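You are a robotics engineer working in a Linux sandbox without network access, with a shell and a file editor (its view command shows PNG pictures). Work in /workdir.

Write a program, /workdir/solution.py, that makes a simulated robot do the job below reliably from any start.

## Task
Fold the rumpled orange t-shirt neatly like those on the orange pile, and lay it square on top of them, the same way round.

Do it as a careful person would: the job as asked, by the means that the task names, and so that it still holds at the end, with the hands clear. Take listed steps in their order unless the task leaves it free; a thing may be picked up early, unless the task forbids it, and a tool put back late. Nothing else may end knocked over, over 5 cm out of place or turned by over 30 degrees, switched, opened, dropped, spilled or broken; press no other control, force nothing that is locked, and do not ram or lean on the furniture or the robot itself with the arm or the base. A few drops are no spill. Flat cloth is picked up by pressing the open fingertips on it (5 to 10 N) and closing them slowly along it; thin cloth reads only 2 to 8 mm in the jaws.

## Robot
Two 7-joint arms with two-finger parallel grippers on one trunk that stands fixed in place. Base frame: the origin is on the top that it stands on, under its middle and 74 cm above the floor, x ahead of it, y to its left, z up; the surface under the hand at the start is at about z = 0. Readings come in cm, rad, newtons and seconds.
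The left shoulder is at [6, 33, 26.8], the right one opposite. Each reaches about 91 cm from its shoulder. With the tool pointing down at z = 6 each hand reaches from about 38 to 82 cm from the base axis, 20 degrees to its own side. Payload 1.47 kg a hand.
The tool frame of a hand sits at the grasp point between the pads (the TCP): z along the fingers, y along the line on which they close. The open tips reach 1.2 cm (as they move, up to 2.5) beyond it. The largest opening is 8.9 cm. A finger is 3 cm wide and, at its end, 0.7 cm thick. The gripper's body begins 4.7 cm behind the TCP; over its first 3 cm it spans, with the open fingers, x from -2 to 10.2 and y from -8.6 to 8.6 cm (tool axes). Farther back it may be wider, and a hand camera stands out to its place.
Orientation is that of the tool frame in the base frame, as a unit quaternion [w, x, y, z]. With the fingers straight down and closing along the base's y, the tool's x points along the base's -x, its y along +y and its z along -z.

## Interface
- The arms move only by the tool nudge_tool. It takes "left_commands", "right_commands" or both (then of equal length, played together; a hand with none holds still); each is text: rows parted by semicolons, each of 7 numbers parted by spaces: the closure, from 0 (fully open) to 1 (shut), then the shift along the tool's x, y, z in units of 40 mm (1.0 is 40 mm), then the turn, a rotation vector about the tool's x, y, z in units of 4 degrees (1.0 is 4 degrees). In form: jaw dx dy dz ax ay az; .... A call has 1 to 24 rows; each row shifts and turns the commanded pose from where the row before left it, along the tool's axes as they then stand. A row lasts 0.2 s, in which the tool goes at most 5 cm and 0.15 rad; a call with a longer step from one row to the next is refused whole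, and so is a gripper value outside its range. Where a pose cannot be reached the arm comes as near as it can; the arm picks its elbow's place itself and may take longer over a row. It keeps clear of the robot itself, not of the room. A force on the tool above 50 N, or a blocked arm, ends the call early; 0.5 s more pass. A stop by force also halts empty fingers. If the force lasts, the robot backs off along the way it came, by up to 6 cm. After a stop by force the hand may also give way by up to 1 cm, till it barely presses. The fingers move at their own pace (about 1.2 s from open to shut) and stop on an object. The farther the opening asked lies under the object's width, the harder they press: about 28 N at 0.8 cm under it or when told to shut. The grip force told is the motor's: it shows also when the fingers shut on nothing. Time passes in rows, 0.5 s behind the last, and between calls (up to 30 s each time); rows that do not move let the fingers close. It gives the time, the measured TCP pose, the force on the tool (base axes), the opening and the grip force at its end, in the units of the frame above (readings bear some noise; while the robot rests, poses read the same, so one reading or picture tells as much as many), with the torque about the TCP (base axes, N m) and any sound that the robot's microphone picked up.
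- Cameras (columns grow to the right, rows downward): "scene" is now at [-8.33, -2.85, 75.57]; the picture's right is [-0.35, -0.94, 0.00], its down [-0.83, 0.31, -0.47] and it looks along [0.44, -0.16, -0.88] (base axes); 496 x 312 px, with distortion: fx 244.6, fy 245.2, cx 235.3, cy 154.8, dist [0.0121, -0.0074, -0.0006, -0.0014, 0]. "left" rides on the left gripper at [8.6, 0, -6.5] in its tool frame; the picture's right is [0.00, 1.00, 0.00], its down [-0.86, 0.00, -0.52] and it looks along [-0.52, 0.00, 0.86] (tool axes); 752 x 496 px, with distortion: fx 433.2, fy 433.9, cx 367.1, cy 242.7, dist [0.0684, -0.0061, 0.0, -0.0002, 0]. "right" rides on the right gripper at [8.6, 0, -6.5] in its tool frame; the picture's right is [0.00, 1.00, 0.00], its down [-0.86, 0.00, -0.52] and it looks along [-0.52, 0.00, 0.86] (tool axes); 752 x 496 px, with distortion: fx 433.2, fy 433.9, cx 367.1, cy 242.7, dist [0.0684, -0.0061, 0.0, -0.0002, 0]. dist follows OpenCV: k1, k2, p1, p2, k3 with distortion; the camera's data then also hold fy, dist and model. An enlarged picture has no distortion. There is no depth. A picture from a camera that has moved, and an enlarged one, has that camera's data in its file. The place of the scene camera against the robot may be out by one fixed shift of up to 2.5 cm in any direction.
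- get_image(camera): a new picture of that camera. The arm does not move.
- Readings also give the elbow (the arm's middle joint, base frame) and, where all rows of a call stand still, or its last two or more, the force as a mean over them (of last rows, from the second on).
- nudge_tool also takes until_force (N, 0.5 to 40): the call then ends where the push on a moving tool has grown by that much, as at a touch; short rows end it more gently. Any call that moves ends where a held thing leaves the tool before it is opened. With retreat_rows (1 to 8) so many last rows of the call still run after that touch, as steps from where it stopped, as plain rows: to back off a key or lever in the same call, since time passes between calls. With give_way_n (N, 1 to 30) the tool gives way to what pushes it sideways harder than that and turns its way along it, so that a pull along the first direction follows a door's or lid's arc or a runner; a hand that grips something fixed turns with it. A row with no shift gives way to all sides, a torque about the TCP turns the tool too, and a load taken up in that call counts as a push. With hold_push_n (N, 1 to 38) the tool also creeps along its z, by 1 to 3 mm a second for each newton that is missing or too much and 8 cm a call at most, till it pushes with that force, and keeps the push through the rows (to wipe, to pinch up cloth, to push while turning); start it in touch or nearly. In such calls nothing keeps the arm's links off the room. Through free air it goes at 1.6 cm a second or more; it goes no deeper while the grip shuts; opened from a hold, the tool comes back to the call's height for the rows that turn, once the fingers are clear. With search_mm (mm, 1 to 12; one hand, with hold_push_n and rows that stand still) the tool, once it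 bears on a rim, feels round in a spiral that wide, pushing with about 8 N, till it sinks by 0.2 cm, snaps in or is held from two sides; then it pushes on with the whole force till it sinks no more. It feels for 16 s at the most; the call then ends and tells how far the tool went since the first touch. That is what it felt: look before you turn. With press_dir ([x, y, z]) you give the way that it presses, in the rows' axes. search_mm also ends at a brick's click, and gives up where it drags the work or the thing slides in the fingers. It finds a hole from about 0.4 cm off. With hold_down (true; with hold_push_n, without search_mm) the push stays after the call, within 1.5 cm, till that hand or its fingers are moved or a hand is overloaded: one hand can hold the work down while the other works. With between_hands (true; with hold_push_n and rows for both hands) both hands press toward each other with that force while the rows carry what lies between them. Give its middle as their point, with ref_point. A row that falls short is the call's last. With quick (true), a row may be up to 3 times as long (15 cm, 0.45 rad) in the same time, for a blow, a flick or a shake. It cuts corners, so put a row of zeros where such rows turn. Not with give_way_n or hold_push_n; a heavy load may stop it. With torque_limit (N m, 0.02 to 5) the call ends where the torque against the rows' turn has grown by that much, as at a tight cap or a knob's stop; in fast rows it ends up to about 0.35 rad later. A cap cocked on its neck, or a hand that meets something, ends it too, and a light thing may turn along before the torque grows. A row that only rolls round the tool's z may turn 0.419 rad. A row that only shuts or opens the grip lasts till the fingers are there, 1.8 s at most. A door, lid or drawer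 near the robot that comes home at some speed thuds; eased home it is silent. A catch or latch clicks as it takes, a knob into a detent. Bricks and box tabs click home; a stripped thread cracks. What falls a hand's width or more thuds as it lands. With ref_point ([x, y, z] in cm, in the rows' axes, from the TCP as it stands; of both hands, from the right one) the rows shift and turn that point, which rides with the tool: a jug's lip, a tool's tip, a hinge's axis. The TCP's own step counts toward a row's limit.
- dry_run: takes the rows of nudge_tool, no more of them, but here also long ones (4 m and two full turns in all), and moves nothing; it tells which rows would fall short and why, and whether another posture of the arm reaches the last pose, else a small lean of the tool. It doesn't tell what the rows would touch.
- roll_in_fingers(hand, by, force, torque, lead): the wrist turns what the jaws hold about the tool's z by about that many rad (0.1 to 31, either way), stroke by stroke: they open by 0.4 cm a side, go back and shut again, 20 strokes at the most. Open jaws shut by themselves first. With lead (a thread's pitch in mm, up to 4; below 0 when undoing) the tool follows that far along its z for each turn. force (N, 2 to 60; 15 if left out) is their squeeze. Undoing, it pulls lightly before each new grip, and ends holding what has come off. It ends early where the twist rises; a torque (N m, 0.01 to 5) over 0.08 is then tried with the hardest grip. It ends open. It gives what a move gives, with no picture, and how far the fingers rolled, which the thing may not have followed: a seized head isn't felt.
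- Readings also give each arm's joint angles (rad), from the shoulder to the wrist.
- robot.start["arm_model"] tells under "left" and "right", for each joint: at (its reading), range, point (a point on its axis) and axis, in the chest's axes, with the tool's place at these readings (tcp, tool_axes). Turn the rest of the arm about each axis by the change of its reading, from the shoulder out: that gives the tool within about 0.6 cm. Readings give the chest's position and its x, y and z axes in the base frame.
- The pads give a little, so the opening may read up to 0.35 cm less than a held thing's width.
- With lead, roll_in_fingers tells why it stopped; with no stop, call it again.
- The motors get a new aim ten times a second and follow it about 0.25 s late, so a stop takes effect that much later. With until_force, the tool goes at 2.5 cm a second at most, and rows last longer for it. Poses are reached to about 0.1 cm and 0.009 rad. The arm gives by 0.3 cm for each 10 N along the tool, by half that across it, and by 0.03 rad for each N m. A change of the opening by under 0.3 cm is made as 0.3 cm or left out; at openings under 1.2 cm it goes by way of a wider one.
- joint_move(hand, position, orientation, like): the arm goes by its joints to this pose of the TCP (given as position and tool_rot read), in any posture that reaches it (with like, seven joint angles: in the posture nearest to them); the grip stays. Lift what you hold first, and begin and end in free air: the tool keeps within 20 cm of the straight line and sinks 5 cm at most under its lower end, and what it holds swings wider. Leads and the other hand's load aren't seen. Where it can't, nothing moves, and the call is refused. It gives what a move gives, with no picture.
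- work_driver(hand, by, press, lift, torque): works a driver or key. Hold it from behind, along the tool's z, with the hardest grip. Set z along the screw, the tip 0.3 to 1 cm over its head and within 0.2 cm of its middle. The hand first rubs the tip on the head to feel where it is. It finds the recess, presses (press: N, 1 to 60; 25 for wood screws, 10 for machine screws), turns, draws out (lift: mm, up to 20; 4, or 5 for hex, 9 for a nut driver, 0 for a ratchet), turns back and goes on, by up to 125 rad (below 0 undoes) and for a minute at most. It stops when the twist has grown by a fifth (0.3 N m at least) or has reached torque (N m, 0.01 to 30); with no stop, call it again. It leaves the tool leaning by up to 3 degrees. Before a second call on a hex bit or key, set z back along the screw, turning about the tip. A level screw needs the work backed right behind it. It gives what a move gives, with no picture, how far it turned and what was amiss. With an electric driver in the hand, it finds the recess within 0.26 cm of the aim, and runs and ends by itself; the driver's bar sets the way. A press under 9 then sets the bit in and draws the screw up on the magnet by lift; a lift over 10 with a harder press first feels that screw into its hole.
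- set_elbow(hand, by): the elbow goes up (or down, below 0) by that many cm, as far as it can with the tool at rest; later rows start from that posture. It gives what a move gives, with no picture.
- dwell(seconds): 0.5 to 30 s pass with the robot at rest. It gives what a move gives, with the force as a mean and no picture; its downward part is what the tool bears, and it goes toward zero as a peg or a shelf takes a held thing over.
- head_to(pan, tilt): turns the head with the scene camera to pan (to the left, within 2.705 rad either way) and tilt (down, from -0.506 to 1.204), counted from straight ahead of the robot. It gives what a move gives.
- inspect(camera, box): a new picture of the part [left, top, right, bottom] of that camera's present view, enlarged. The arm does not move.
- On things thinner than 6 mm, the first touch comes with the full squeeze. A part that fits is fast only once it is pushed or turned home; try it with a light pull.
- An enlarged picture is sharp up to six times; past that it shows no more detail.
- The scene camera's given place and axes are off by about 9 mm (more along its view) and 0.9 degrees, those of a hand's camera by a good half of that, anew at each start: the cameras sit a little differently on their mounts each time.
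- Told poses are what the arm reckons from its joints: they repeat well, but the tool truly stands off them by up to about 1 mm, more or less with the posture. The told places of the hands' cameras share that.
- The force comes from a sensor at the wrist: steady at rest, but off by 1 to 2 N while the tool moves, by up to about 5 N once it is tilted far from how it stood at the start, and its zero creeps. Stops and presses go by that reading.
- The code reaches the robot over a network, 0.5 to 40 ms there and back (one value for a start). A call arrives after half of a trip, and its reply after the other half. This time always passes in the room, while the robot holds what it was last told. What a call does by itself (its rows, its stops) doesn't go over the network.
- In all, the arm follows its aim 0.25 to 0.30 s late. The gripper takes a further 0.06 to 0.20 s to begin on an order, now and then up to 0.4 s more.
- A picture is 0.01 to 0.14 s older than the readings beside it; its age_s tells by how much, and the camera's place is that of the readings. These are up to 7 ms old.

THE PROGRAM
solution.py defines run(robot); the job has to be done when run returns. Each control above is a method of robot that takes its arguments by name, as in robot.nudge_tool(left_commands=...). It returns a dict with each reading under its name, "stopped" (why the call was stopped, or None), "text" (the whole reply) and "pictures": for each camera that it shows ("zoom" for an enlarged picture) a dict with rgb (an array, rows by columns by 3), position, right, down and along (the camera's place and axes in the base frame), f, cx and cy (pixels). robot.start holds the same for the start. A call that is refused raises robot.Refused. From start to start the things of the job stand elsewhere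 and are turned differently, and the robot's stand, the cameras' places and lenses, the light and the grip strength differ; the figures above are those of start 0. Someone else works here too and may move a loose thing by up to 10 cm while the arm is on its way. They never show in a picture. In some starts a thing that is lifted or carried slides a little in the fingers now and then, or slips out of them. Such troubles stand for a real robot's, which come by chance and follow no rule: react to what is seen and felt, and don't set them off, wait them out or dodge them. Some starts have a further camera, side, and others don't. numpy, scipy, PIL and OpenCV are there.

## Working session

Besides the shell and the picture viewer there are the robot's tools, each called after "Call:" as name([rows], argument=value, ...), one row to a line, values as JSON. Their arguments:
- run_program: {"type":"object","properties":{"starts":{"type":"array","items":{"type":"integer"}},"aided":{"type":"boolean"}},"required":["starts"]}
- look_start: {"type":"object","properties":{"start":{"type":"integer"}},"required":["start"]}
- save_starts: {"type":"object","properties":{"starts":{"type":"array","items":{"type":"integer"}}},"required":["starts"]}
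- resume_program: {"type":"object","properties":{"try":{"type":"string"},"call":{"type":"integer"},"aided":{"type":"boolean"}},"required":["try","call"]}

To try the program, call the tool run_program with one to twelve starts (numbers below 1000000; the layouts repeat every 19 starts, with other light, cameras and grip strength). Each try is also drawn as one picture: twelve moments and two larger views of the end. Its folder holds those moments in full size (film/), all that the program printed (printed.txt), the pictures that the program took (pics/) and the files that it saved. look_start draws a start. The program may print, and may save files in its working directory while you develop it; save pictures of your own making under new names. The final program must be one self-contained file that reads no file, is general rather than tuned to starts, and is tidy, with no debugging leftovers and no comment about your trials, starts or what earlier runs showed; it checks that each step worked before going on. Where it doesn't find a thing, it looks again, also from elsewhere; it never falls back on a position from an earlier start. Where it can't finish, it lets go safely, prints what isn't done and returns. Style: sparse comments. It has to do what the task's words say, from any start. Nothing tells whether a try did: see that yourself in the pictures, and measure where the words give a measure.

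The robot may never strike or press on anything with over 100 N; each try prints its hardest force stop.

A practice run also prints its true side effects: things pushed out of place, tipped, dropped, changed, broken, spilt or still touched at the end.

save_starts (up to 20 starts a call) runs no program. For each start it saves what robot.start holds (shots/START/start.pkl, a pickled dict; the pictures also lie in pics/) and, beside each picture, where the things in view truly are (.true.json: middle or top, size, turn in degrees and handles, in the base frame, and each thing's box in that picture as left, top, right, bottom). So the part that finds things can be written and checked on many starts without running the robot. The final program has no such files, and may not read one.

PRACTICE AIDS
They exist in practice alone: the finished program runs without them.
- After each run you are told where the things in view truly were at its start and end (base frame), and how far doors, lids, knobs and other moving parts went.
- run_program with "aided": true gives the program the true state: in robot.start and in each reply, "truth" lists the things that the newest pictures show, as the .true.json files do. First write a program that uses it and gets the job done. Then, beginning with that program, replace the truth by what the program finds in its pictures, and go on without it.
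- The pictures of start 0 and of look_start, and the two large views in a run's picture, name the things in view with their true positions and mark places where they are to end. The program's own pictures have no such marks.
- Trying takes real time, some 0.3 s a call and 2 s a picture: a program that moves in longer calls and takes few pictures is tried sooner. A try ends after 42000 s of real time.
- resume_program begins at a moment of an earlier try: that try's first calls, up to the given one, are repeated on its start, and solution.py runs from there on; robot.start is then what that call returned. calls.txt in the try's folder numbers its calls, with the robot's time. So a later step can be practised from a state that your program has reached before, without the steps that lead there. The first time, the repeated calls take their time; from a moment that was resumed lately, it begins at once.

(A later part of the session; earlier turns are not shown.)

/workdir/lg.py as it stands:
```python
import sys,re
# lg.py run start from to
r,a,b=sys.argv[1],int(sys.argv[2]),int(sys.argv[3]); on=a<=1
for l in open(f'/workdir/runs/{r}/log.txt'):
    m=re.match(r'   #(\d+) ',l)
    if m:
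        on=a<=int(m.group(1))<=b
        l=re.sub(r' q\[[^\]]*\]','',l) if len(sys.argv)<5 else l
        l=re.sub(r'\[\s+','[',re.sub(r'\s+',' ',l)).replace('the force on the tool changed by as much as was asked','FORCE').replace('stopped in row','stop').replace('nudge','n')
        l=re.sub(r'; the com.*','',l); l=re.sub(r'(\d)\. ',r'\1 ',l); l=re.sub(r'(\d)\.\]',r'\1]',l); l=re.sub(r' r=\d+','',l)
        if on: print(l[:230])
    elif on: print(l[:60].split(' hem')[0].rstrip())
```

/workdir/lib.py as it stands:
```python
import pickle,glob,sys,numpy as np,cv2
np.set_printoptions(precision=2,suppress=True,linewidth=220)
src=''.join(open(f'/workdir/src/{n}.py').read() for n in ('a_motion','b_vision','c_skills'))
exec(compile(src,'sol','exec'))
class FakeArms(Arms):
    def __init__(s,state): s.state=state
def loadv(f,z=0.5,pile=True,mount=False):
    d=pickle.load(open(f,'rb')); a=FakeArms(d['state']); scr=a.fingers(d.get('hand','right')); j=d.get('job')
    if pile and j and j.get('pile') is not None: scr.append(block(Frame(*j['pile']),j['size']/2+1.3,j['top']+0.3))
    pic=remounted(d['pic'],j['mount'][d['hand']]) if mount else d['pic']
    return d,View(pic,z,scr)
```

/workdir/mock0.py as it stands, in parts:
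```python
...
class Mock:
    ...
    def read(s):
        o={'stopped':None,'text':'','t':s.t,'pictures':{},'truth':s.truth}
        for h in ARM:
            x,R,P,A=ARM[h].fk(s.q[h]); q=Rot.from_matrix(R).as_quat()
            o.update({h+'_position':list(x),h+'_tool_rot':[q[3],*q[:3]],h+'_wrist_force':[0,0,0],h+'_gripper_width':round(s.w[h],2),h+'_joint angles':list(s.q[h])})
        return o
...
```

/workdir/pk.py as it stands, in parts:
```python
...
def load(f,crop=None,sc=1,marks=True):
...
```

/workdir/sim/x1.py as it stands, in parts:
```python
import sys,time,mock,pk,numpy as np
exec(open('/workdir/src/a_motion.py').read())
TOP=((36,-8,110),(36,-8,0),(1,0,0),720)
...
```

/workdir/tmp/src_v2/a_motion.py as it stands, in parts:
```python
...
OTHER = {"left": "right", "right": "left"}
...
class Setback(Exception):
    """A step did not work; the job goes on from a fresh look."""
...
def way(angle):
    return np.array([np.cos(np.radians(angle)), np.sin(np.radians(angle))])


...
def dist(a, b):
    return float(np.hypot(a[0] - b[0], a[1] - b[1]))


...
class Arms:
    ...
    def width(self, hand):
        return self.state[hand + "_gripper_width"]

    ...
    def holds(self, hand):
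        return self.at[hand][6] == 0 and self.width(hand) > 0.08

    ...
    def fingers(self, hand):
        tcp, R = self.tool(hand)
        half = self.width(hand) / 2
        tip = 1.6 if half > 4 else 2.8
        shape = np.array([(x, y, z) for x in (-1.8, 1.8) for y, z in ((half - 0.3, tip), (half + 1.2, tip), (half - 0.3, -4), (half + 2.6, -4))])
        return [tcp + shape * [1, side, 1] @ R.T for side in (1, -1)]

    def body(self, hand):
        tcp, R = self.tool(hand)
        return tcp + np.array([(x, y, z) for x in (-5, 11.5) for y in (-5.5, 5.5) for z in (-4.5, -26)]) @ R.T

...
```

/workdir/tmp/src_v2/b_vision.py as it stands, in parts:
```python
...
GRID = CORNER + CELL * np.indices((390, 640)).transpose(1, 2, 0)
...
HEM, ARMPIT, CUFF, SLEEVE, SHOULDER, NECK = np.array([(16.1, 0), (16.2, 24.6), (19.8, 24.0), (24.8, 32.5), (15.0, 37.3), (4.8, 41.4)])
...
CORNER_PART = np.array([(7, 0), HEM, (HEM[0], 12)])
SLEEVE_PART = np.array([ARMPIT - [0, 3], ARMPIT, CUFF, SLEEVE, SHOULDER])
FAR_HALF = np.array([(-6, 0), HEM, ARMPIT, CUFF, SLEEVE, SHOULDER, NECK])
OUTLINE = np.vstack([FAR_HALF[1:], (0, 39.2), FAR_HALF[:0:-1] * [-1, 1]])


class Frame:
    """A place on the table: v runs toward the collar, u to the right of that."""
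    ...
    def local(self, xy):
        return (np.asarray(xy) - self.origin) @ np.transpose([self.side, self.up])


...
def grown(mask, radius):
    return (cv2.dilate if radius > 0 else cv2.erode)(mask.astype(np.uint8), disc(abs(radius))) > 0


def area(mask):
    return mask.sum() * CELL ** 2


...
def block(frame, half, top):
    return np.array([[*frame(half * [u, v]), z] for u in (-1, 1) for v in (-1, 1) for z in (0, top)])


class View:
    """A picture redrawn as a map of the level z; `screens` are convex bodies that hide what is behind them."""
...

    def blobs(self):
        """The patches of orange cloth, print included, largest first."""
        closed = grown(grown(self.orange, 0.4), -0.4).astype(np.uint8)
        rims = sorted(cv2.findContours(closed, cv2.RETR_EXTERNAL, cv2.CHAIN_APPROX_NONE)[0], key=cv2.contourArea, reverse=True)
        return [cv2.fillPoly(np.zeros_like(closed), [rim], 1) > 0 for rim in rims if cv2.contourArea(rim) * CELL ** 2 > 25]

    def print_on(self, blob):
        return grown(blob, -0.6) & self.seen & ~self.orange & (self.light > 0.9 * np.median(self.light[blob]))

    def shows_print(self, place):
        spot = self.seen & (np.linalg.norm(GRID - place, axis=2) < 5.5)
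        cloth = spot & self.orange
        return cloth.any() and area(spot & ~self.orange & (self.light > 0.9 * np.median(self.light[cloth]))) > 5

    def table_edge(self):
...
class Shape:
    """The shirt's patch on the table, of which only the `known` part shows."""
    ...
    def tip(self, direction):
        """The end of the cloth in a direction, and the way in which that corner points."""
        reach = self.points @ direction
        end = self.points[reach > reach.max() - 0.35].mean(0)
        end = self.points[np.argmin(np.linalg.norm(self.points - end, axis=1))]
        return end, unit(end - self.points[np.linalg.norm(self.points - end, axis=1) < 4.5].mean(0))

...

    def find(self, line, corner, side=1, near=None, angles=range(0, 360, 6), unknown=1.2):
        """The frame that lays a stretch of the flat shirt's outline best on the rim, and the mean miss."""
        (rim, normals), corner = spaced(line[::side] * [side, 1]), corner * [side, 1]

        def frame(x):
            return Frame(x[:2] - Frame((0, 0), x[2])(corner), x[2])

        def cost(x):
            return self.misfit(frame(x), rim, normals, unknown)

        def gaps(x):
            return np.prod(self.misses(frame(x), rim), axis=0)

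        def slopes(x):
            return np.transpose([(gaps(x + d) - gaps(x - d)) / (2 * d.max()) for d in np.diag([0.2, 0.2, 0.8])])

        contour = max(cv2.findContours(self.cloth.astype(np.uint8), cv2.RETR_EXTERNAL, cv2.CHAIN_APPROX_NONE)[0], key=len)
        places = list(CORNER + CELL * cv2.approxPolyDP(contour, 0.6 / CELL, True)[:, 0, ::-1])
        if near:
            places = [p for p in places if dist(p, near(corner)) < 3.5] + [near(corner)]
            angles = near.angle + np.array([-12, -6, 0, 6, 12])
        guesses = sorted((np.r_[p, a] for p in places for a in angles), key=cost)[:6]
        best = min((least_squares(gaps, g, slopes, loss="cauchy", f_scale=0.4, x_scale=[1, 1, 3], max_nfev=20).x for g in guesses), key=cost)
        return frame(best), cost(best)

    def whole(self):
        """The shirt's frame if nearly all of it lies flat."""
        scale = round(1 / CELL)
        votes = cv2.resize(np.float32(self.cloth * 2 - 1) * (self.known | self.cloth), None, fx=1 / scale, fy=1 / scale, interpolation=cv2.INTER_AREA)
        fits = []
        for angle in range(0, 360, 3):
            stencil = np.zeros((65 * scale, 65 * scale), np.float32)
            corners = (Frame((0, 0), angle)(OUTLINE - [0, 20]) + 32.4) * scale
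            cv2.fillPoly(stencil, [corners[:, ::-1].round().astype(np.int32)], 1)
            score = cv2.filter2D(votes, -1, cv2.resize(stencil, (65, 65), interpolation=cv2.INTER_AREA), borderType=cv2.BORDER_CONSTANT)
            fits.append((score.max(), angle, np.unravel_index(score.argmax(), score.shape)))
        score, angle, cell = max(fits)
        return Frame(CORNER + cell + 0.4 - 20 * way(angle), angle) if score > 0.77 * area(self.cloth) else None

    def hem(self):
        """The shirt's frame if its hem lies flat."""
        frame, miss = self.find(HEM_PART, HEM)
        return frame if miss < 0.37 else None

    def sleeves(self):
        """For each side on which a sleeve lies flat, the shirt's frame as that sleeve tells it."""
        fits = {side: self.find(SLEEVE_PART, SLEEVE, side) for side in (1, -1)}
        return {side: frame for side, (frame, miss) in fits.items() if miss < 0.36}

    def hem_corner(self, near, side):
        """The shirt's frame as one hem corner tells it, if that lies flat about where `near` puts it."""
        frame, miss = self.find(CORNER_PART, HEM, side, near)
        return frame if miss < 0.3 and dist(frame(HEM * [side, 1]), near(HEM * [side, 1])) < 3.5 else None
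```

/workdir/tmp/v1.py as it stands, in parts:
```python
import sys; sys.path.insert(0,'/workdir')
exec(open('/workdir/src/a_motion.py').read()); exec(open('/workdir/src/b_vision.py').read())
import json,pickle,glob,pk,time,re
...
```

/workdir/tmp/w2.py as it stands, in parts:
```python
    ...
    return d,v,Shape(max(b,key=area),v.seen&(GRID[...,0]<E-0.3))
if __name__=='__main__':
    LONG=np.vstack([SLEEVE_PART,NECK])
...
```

View /workdir/tmp/m.png

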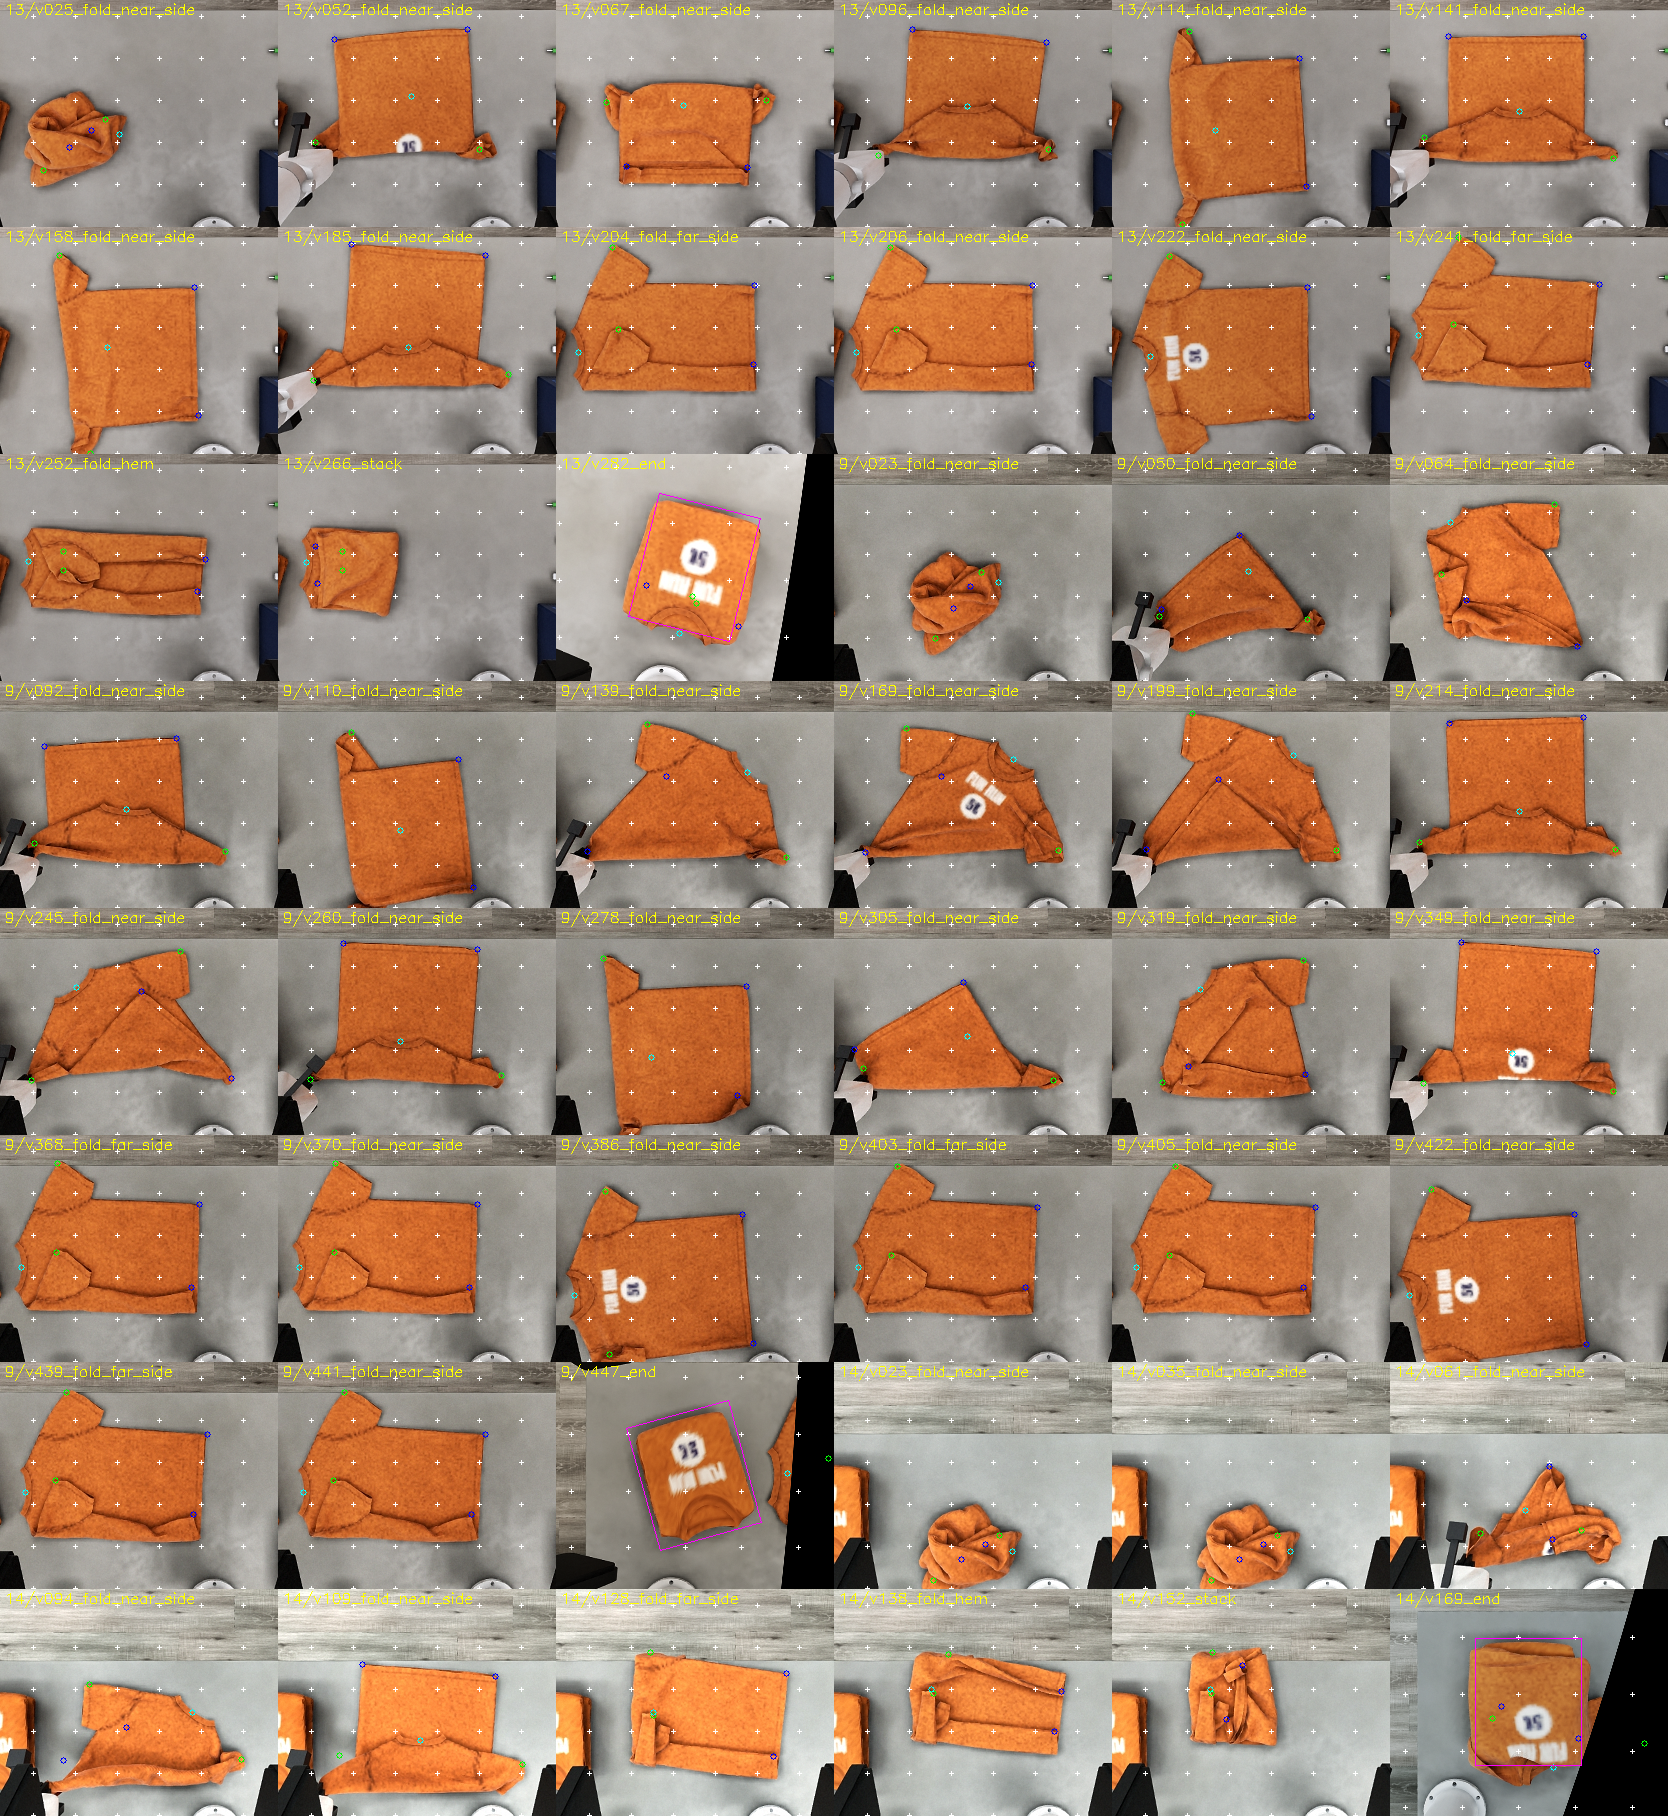

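```bash
cd /workdir; python3 ov.py 011 6 4.2 0 2 7; python3 - <<'E'
import json,glob,numpy as np
for s in range(19):
    f=glob.glob(f'/workdir/shots/{s}/pics/*.true.json')
    seen={}
    for g in f:
        t=json.load(open(g)); t=t if isinstance(t,list) else t.get('things',t)
        for o in t:
            if 'orange' in o['name']: seen[o['name']]=o
    p=seen.get('orange pile'); h=seen.get('orange t-shirt')
    print(s, p and {k:v for k,v in p.items() if k not in('name','box')}, h and h.get('middle',h.get('top')))
E
```

```text
0 None None
1 None None
2 None None
3 None None
4 None None
5 None None
6 None None
7 None None
8 None None
9 None None
10 None None
11 None None
12 None None
13 None None
14 None None
15 None None
16 None None
17 None None
18 None None
```

View /workdir/tmp/m.png

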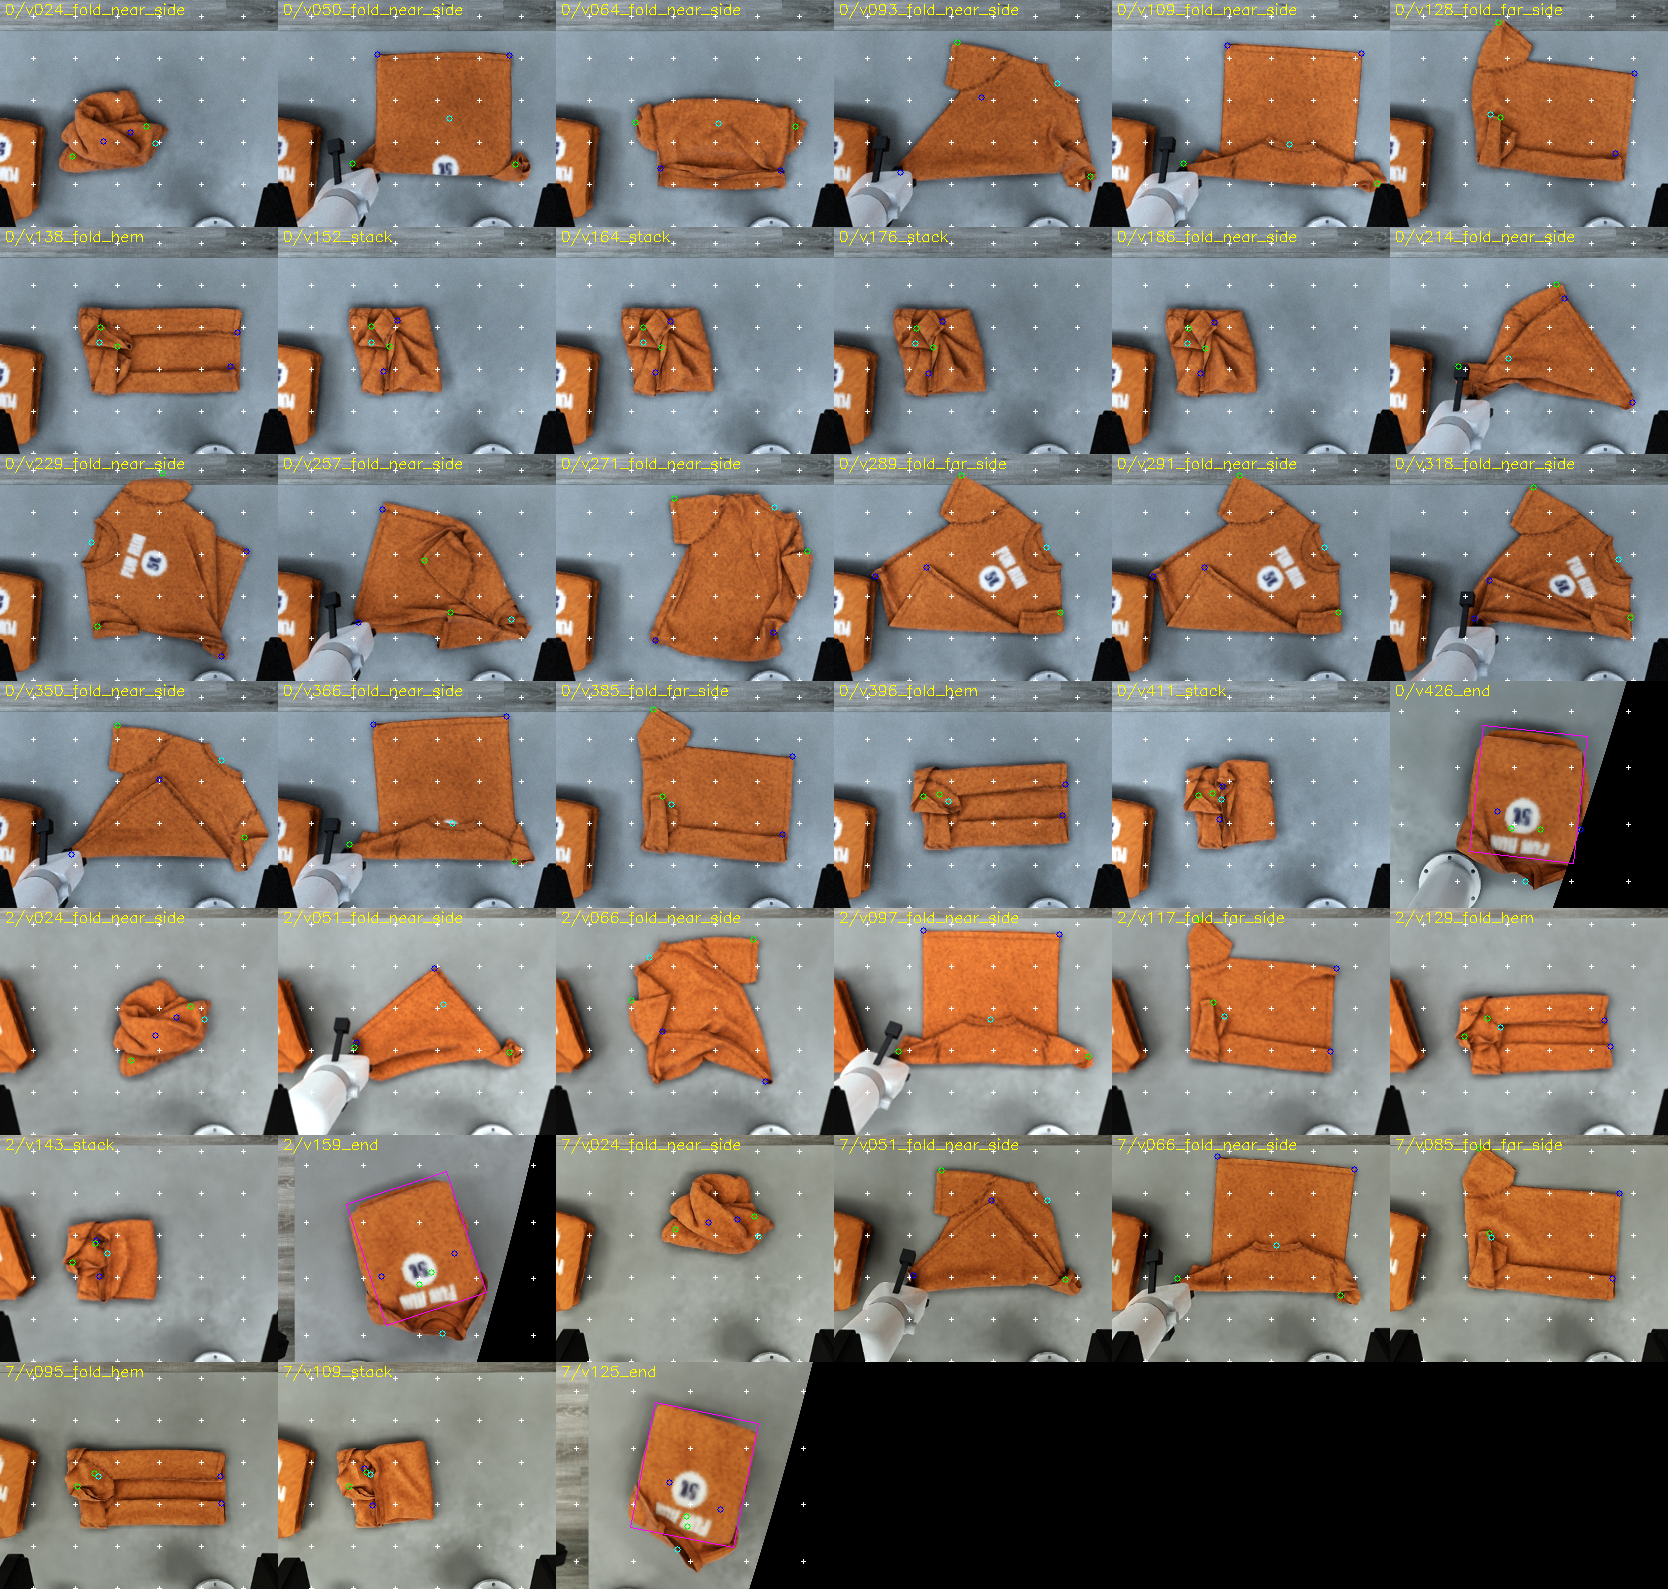

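```bash
cd /workdir; ls shots | head -30; ls shots/0 shots/0/*; grep -n "pile" sim/mock.py | head -20; grep -h TRUTH runs/011_start13/log.txt | cut -c1-1800
```

```text
0
1
10
11
12
13
14
15
16
17
18
2
3
4
5
6
7
8
9
shots/0/start.pkl

shots/0:
pics
start.pkl

shots/0/pics:
000_left.json
000_left.png
000_left.true.json
000_right.json
000_right.png
000_right.true.json
000_scene.json
000_scene.png
000_scene.true.json
38:        s.pile = max((t for t in T if t['name'] == 'folded orange t-shirt'), key=lambda t: t['centre'][2])
40:        if flat is None and X is None: X = make_heap(start % 60 if heap is None else heap) + [at[0] + (3 if at[0] < 24 else 0), min(at[1], s.pile['centre'][1] - 27), 0.05]
42:        C.setup(s.E, (*s.pile['centre'][:2], s.pile['yaw']), c=c, mut=mut, muc=muc)
51:        a = np.radians(s.pile['yaw'] - 90); R = Rot.from_euler('z', a).as_matrix(); pc = np.r_[s.pile['centre'][:2], 0]
63:        a = np.radians(s.pile['yaw'] - 90); d = p[:2] - s.pile['centre'][:2]
194:        P = fine_points(); a = np.radians(s.pile['yaw'] - 90); R = np.array([[np.cos(a), np.sin(a)], [-np.sin(a), np.cos(a)]]); q = (P[:, :2] - s.pile['centre'][:2]) @ R.T
195:        lo, hi = q.min(0), q.max(0); neck = (s.keys()[4, :2] - s.pile['centre'][:2]) @ R.T; i = np.argmin(np.linalg.norm(C.UV - [0, 30], axis=1) + 9 * (C.SIDE != 1))
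199:        for t in ((A.X[C.TRI][..., :2] - s.pile['centre'][:2]) @ R.T * 5 + 300).astype(np.int32): cv2.fillConvexPoly(im, t, 1)
TRUTH [{'name': 'orange t-shirt', 'centre': [31.9, 26.1, 7.6], 'corners': [[43.8, 33.0, 6.9], [24.5, 39.1, 6.2], [18.6, 19.3, 6.0], [39.4, 15.3, 7.4]], 'top_z': 9.8, 'own_corners': [[21.9, 18.4, 5.7], [29.2, 34.6, 7.2], [26.0, 25.8, 8.5], [27.1, 26.5, 7.9]], 'lies_open': 0.32, 'neck': [20.6, 28.9, 5.1]}
```

```bash
cd /workdir; python3 - <<'E'
import json,glob,numpy as np
for s in range(19):
    f=glob.glob(f'/workdir/shots/{s}/pics/*.true.json'); T=[]
    for g in f:
        t=json.load(open(g)); T+= t if isinstance(t,list) else [x for v in t.values() if isinstance(v,list) for x in v if isinstance(x,dict)]
    P={tuple(t['centre']):t for t in T if t['name']=='folded orange t-shirt'}
    h=[t for t in T if t['name']=='orange t-shirt']
    p=max(P.values(),key=lambda t:t['centre'][2]); a=np.radians(p['yaw']-90)
    room=p['centre'][1]-abs(np.sin(a))*12.15-abs(np.cos(a))*10.15
    print(s,len(P),p['centre'],p['yaw'],'room %.1f yhem %.1f'%(room,np.clip(room-42.9,-40,-28)),'heap',h and h[0]['centre'])
    if s==0: print(P); print(sorted({t['name'] for t in T}))
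E
```

```text
0 3 [24.9, 16.7, 5.2] 84.0 room 5.3 yhem -37.6 heap [31.9, -7.7, 2.6]
{(24.9, 16.7, 5.2): {'name': 'folded orange t-shirt', 'centre': [24.9, 16.7, 5.2], 'size': [18.9, 22.9, 2.1], 'yaw': 84.0, 'tilt': 0, 'foot_top_z': [4.2, 6.2]}, (24.7, 17.8, 3.1): {'name': 'folded orange t-shirt', 'centre': [24.7, 17.8, 3.1], 'size': [18.9, 22.9, 2.1], 'yaw': 85.0, 'tilt': 0, 'foot_top_z': [1.8, 4.3]}, (24.1, 17.5, 1.0): {'name': 'folded orange t-shirt', 'centre': [24.1, 17.5, 1.0], 'size': [18.9, 22.9, 2.1], 'yaw': 82.0, 'tilt': 0, 'foot_top_z': [-0.2, 2.2]}}
['blue plug', 'folded orange t-shirt', 'green plug', 'orange t-shirt']
1 3 [29.9, 30.6, 5.2] 118.0 room 15.9 yhem -28.0 heap [28.0, -10.4, 2.6]
2 3 [35.3, 20.6, 5.2] 107.0 room 7.3 yhem -35.6 heap [35.4, -19.3, 2.6]
3 3 [26.8, 16.4, 5.2] 92.0 room 5.8 yhem -37.1 heap [30.1, -12.2, 2.6]
4 3 [33.6, 31.8, 5.2] 103.0 room 19.2 yhem -28.0 heap [31.0, 2.2, 2.6]
5 2 [29.8, 32.1, 5.2] 87.0 room 21.3 yhem -28.0 heap [33.4, -6.4, 2.6]
6 3 [41.6, 32.7, 5.2] 88.0 room 22.1 yhem -28.0 heap [41.5, -6.3, 2.6]
7 3 [35.1, 19.3, 5.2] 77.0 room 6.7 yhem -36.2 heap [44.5, -19.7, 2.6]
8 3 [37.0, 38.8, 5.2] 106.0 room 25.7 yhem -28.0 heap [34.1, -6.3, 2.6]
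9 2 [32.5, 28.2, 5.2] 105.0 room 15.3 yhem -28.0 heap [29.0, -10.4, 2.6]
10 3 [29.3, 31.0, 5.2] 111.0 room 17.2 yhem -28.0 heap [32.9, 2.6, 2.6]
11 3 [47.4, 26.6, 5.2] 89.0 room 16.2 yhem -28.0 heap [30.6, -7.1, 2.6]
12 3 [31.1, 19.7, 5.2] 90.0 room 9.5 yhem -33.4 heap [22.1, -15.4, 2.6]
13 3 [32.1, 26.1, 5.2] 74.0 room 13.0 yhem -29.9 heap [30.8, 1.0, 2.6]
14 3 [28.4, 18.4, 5.2] 89.0 room 8.0 yhem -34.9 heap [18.7, -12.9, 2.6]
15 3 [35.8, 34.4, 5.2] 94.0 room 23.4 yhem -28.0 heap [34.6, 3.3, 2.6]
16 2 [27.5, 22.0, 5.2] 69.0 room 8.2 yhem -34.7 heap [28.2, -11.3, 2.6]
17 2 [35.1, 16.9, 5.2] 109.0 room 3.3 yhem -39.6 heap [34.3, -9.6, 2.6]
18 3 [31.3, 24.2, 5.2] 122.0 room 9.2 yhem -33.7 heap []
```

```bash
cd /workdir; grep -h SETBACK runs/0{09,10,11}_*/log.txt | sort | uniq -c; python3 - <<'E'
import glob,pickle,numpy as np
for r in sorted(glob.glob('/workdir/runs/0[01][019]_start*')):
    P=[];H=[]
    for f in sorted(glob.glob(r+'/v*.pkl')):
        T=pickle.load(open(f,'rb')).get('truth') or []
        p=[t for t in T if t['name']=='folded orange t-shirt' and t['centre'][2]>4.5]
        if p and p[0]['centre']+[p[0]['yaw']] not in P: P.append(p[0]['centre']+[p[0]['yaw']])
    print(r[-12:],P)
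E
grep -h "take_tip" runs/011_*/log.txt | awk '{print $1,$2,$3,$4}' | head -0; python3 lg.py 011_start0 138 152 | head -30
```

```text
      3 NOTE SETBACK a pinch took no cloth
      1 NOTE SETBACK no two opposite corners were found
      1 NOTE SETBACK stopped in row 3 (right hand): the held thing left the tool; the commanded pose is now the measured one
      1 NOTE SETBACK stopped in row 9 (left hand): the arm was blocked (hand on the other arm); the commanded pose is now the measured one
      5 NOTE SETBACK the first side is not folded square
      1 NOTE SETBACK the hands do not hold one side
      1 NOTE SETBACK the hands do not hold the two sleeves
      4 NOTE SETBACK the left hand holds no cloth
      1 NOTE SETBACK the right hand holds no cloth
      2 NOTE SETBACK the shirt does not lie flat
      3 NOTE SETBACK the shirt is not in view
      1 NOTE SETBACK the shirt slipped from a hand
s/009_start0 [[24.9, 16.7, 5.2, 84.0]]
/009_start11 [[47.4, 26.6, 5.2, 89.0], [47.3, 26.6, 5.2, 88.0]]
/009_start13 [[32.1, 26.1, 5.2, 74.0]]
s/009_start2 [[35.3, 20.6, 5.2, 107.0], [35.3, 20.6, 5.2, 106.0], [35.2, 20.6, 5.2, 106.0]]
s/009_start7 [[35.1, 19.3, 5.2, 77.0], [33.6, 21.5, 5.2, 42.0], [33.6, 21.6, 5.2, 42.0]]
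s/009_start9 [[32.5, 28.2, 5.2, 105.0]]
s/010_start0 [[24.9, 16.7, 5.2, 84.0]]
/010_start14 [[28.4, 18.4, 5.2, 89.0]]
/010_start16 [[27.5, 22.0, 5.2, 69.0]]
/010_start18 [[31.3, 24.2, 5.2, 122.0]]
s/010_start4 [[33.6, 31.8, 5.2, 103.0]]
s/010_start8 [[37.0, 38.8, 5.2, 106.0]]
s/011_start0 [[24.9, 16.7, 5.2, 84.0], [25.1, 17.2, 5.2, 84.0], [25.2, 17.6, 5.2, 82.0], [25.3, 17.6, 5.2, 82.0]]
/011_start13 [[32.1, 26.1, 5.2, 74.0], [32.2, 26.1, 5.2, 74.0]]
/011_start14 [[28.4, 18.4, 5.2, 89.0], [28.5, 18.4, 5.2, 89.0]]
s/011_start2 [[35.3, 20.6, 5.2, 107.0], [35.7, 20.7, 5.2, 107.0]]
s/011_start7 [[35.1, 19.3, 5.2, 77.0]]
s/011_start9 [[32.5, 28.2, 5.2, 105.0]]
 #139 n13 t=177.5 l[42.7 -36.3 5.4] F[0.9 0.9 0.5] w4.36 r[25.9 -39.2 5.4] F[-0.4 -0.4 0.1] w4.39 
 #140 n4 t=178.8 l[42.9 -36.2 3.1] F[0.8 0.6 1.7] w4.36 r[26.2 -39.2 3 ] F[-0.4 -0.4 0.2] w4.39 
 #141 n2 t=179.7 l[42.9 -36.3 3 ] F[1.1 0.6 4.5] w4.36 r[26.1 -39.2 2.7] F[0.1 -0.8 2.5] w4.39 
 #142 n2 t=180.7 l[42.9 -36.4 3 ] F[0.6 1.3 7.5] w4.39 r[26.1 -39.2 2.7] F[-0.1 0.2 6.1] w4.39 
 #143 n5 t=182.7 l[42.9 -36.5 3.2] F[-3.7 0.4 12.9] w0.44 r[26.4 -37 2.8] F[0.3 2.1 17.3] w0.4 
 #145 n16 t=186.6 l[43.5 -8.4 3.9] F[0.3 -0.2 2.3] w0.4 r[25.7 -9.5 3.9] F[0.6 -0.3 0.5] w0.33 
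 #147 n5 t=188.2 l[43.5 -5.9 11.9] F[1.3 0.1 0.9] w3.6 r[25.7 -7 12 ] F[-0.3 -0.3 0 ] w3.6 
fold_hem ->  t=188
 #149 n9 t=190.5 l[33.6 26.9 40.4] F[1.2 -0.2 0.8] w8.84 r[41 -27.8 55.4] F[-0.4 -0.4 0.1] w8.88 
 #151 n8 t=192.8 l[37.5 34 44.4] F[-0.4 0.4 0.1] w8.84 r[40 -14.9 55.2] F[-0.5 -0.5 0.1] w8.88 
NOTE folded [34.9 -9.8] 93.37 [21. 21.] 0.85
```

```bash
cd /workdir; python3 - <<'E'
import re
p='src/a_motion.py'; s=open(p).read()
s=s.replace("return self.at[hand][6] == 0 and self.width(hand) > 0.08","return self.at[hand][6] == 0 and 0.08 < self.width(hand) < 2.2")
open(p,'w').write(s)

p='src/b_vision.py'; s=open(p).read()
s=s.replace('''FAR_HALF = np.array([(-6, 0), HEM, ARMPIT, CUFF, SLEEVE, SHOULDER, NECK])
OUTLINE = np.vstack([FAR_HALF[1:], (0, 39.2), FAR_HALF[:0:-1] * [-1, 1]])
''','''SIDE_PART = np.array([(2, 0), HEM, ARMPIT - [0, 2]])
''')
s=s.replace('''        cloth = spot & self.orange
        return cloth.any() and area(spot & ~self.orange & (self.light > 0.9 * np.median(self.light[cloth]))) > 5
''','''        return any(area(spot & self.print_on(blob)) > 5 for blob in self.blobs(3))
''')
s=s.replace('''    def blobs(self):
        """The patches of orange cloth, print included, largest first."""
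        closed = grown(grown(self.orange, 0.4), -0.4).astype(np.uint8)''','''    def blobs(self, gap=0.4):
        """The patches of orange cloth, print included, largest first."""
        closed = grown(grown(self.orange, gap), -gap).astype(np.uint8)''')
a=s.index('    def whole(self):'); b=s.index('    def hem(self):')
s=s[:a]+s[b:]
a=s.index('    def sleeves(self):')
s=s[:a]+'''    def sleeves(self):
        """For each side on which a sleeve and its shoulder lie flat, the shirt's frame as they tell it."""
        fits = {side: self.find(SLEEVE_PART, SLEEVE, side) for side in (1, -1) if area(self.cloth) > 450}
        return {side: frame for side, (frame, miss) in fits.items()
                if miss < 0.36 and self.find(np.vstack([SLEEVE_PART, NECK]), SLEEVE, side, frame)[1] < 0.39}

    def hem_corner(self, near, side):
        """The shirt's frame as one hem corner tells it, if that lies flat about where `near` puts it."""
        frame, miss = self.find(CORNER_PART, HEM, side, near, unknown=0.5)
        return frame if miss < 0.33 and dist(frame(HEM * [side, 1]), near(HEM * [side, 1])) < 6 else None

    def extent(self, frame, u=None, v=None):
        """The two ends of the cloth along the line at this u or this v."""
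        fixed, at = (0, u) if v is None else (1, v)
        uv = frame.local(self.points)
        line = uv[np.abs(uv[:, fixed] - at) < 1.5, 1 - fixed]
        if not len(line):
            raise Setback("the shirt is out of shape")
        return np.percentile(line, [0.7, 99.3]) + [-0.25, 0.25]
'''
s=s.replace("if dist(p, near(corner)) < 3.5]","if dist(p, near(corner)) < 6]")
s=s.replace('''    def find(self, line, corner, side=1, near=None, angles=range(0, 360, 6), unknown=1.2):''','''    def find(self, line, corner, side=1, near=None, unknown=1.2):''')
s=s.replace('''        if near:
            places = [p''','''        angles = range(0, 360, 6)
        if near:
            places = [p''')
open(p,'w').write(s)
E
cat > tmp/w3.py <<'E'
import sys; sys.path.insert(0,'/workdir'); sys.path.insert(0,'/workdir/tmp')
from lib import *
def real(f,z=0.5):
    d,v=loadv(f,z,mount=True); E=d['job']['edge']; a=FakeArms(d['state']); o=OTHER[d['hand']]
    if a.width(o)<2:
        v=View(v.pic,z,a.fingers(d['hand'])+a.fingers(o)+[a.body(o),block(Frame(*d['job']['pile']),d['job']['size']/2+1.3,d['job']['top']+0.3)])
    table=(np.abs(GRID[...,1])<55)&(GRID[...,0]>0)&(GRID[...,0]<E+1)
    b=[b&table for b in v.blobs() if area(b&table)>60]
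    return d,v,Shape(max(b,key=area),v.seen&(GRID[...,0]<E-0.3))
if __name__=='__main__':
    for f in sorted(glob.glob(f'/workdir/runs/{sys.argv[1]}_*/v*_fold_far_side.pkl')):
        d,v,sh=real(f); t=next(t for t in d['truth'] if t['name']=='orange t-shirt'); C=np.array(t['own_corners'])[:,:2]
        fr,m=sh.find(SIDE_PART,HEM,1,Frame(sh.tip(way(-45))[0]-[HEM[0],0],90),0.4)
        sl,m2=sh.find(SLEEVE_PART,SLEEVE,1,fr,0.4)
        try: ex=[sh.extent(fr,v=a) for a in (3,15,32)]+[sh.extent(fr,u=a) for a in (-5,0,5)]
        except Exception as e: ex=e
        S=sh.sleeves()
        print(f.split('start')[-1][:-18].ljust(8),'%.2f'%m,fr.origin.round(1),round(fr.angle),'sl %.2f'%m2,fr.local(sl(SLEEVE)).round(1),round(sl.angle),np.round(ex,1).tolist() if type(ex) is list else ex,'A%.0f'%area(sh.cloth),'pr%.0f'%area(v.print_on(sh.cloth)),{s:bool(sh.hem_corner(F,s)) for s,F in S.items()})
E
python3 tmp/w3.py 011
```

```text
0/v128   0.09 [ 30.6 -38.6] 83 sl 0.25 [25.7 33. ] 78 [[-10.1, 16.1], [-10.5, 16.3], [-10.1, 24.0], [-0.1, 36.0], [-0.1, 37.0], [-0.1, 38.2]] A1058 pr0 {}
0/v289   0.40 [ 68.  -22.7] -43 sl 0.40 [24.8 32.5] -55 the shirt is out of shape A1134 pr59 {}
0/v385   0.13 [ 29.9 -37.3] 85 sl 0.29 [25.9 33.1] 78 [[-9.4, 16.2], [-9.6, 16.3], [-9.6, 24.0], [-0.2, 34.3], [-0.2, 35.0], [-0.2, 35.5]] A987 pr0 {}
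13/v204  0.11 [ 34.3 -29.2] 89 sl 0.16 [25.5 33.4] 85 [[-9.6, 16.1], [-9.5, 16.4], [-9.5, 24.6], [-0.3, 42.6], [-0.3, 42.0], [-0.0, 42.5]] A1153 pr0 {1: True}
13/v241  0.10 [ 34.7 -30.2] 85 sl 0.15 [25.5 33.1] 81 [[-9.1, 16.3], [-10.1, 16.2], [-10.1, 24.2], [0.2, 42.6], [0.1, 41.8], [0.1, 43.3]] A1161 pr0 {}
14/v128  0.14 [ 28.1 -35.3] 82 sl 0.40 [24.8 32.5] 82 [[-9.6, 16.1], [-10.0, 16.3], [-10.3, 16.3], [-0.3, 34.9], [-0.2, 35.8], [-0.1, 36.2]] A942 pr0 {}
2/v117   0.12 [ 34.1 -34. ] 85 sl 0.31 [25.4 33.1] 80 [[-9.4, 16.1], [-9.2, 16.3], [-8.8, 24.4], [-0.8, 33.2], [-0.3, 33.6], [-0.1, 34.1]] A936 pr0 {}
7/v085   0.10 [ 34.1 -36. ] 86 sl 0.17 [25.6 33.7] 83 [[-9.6, 16.1], [-9.3, 16.3], [-8.8, 24.6], [0.1, 35.0], [-0.1, 35.5], [-0.1, 36.4]] A995 pr0 {}
9/v368   0.12 [ 31.7 -29. ] 88 sl 0.15 [25.3 33.7] 85 [[-10.5, 16.2], [-10.8, 16.3], [-10.8, 24.2], [-0.2, 42.8], [-0.1, 42.1], [-0.1, 43.2]] A1197 pr0 {1: True}
9/v403   0.09 [ 31.1 -29.6] 87 sl 0.22 [25.6 33.2] 83 [[-10.2, 16.2], [-10.7, 16.2], [-11.0, 24.1], [-0.2, 42.5], [-0.1, 42.0], [0.0, 43.1]] A1193 pr0 {}
9/v439   0.08 [ 30.9 -29.9] 86 sl 0.20 [25.7 32.9] 80 [[-9.9, 16.2], [-10.6, 16.2], [-11.1, 24.0], [-0.2, 42.5], [-0.2, 42.1], [0.1, 43.1]] A1193 pr0 {}
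```

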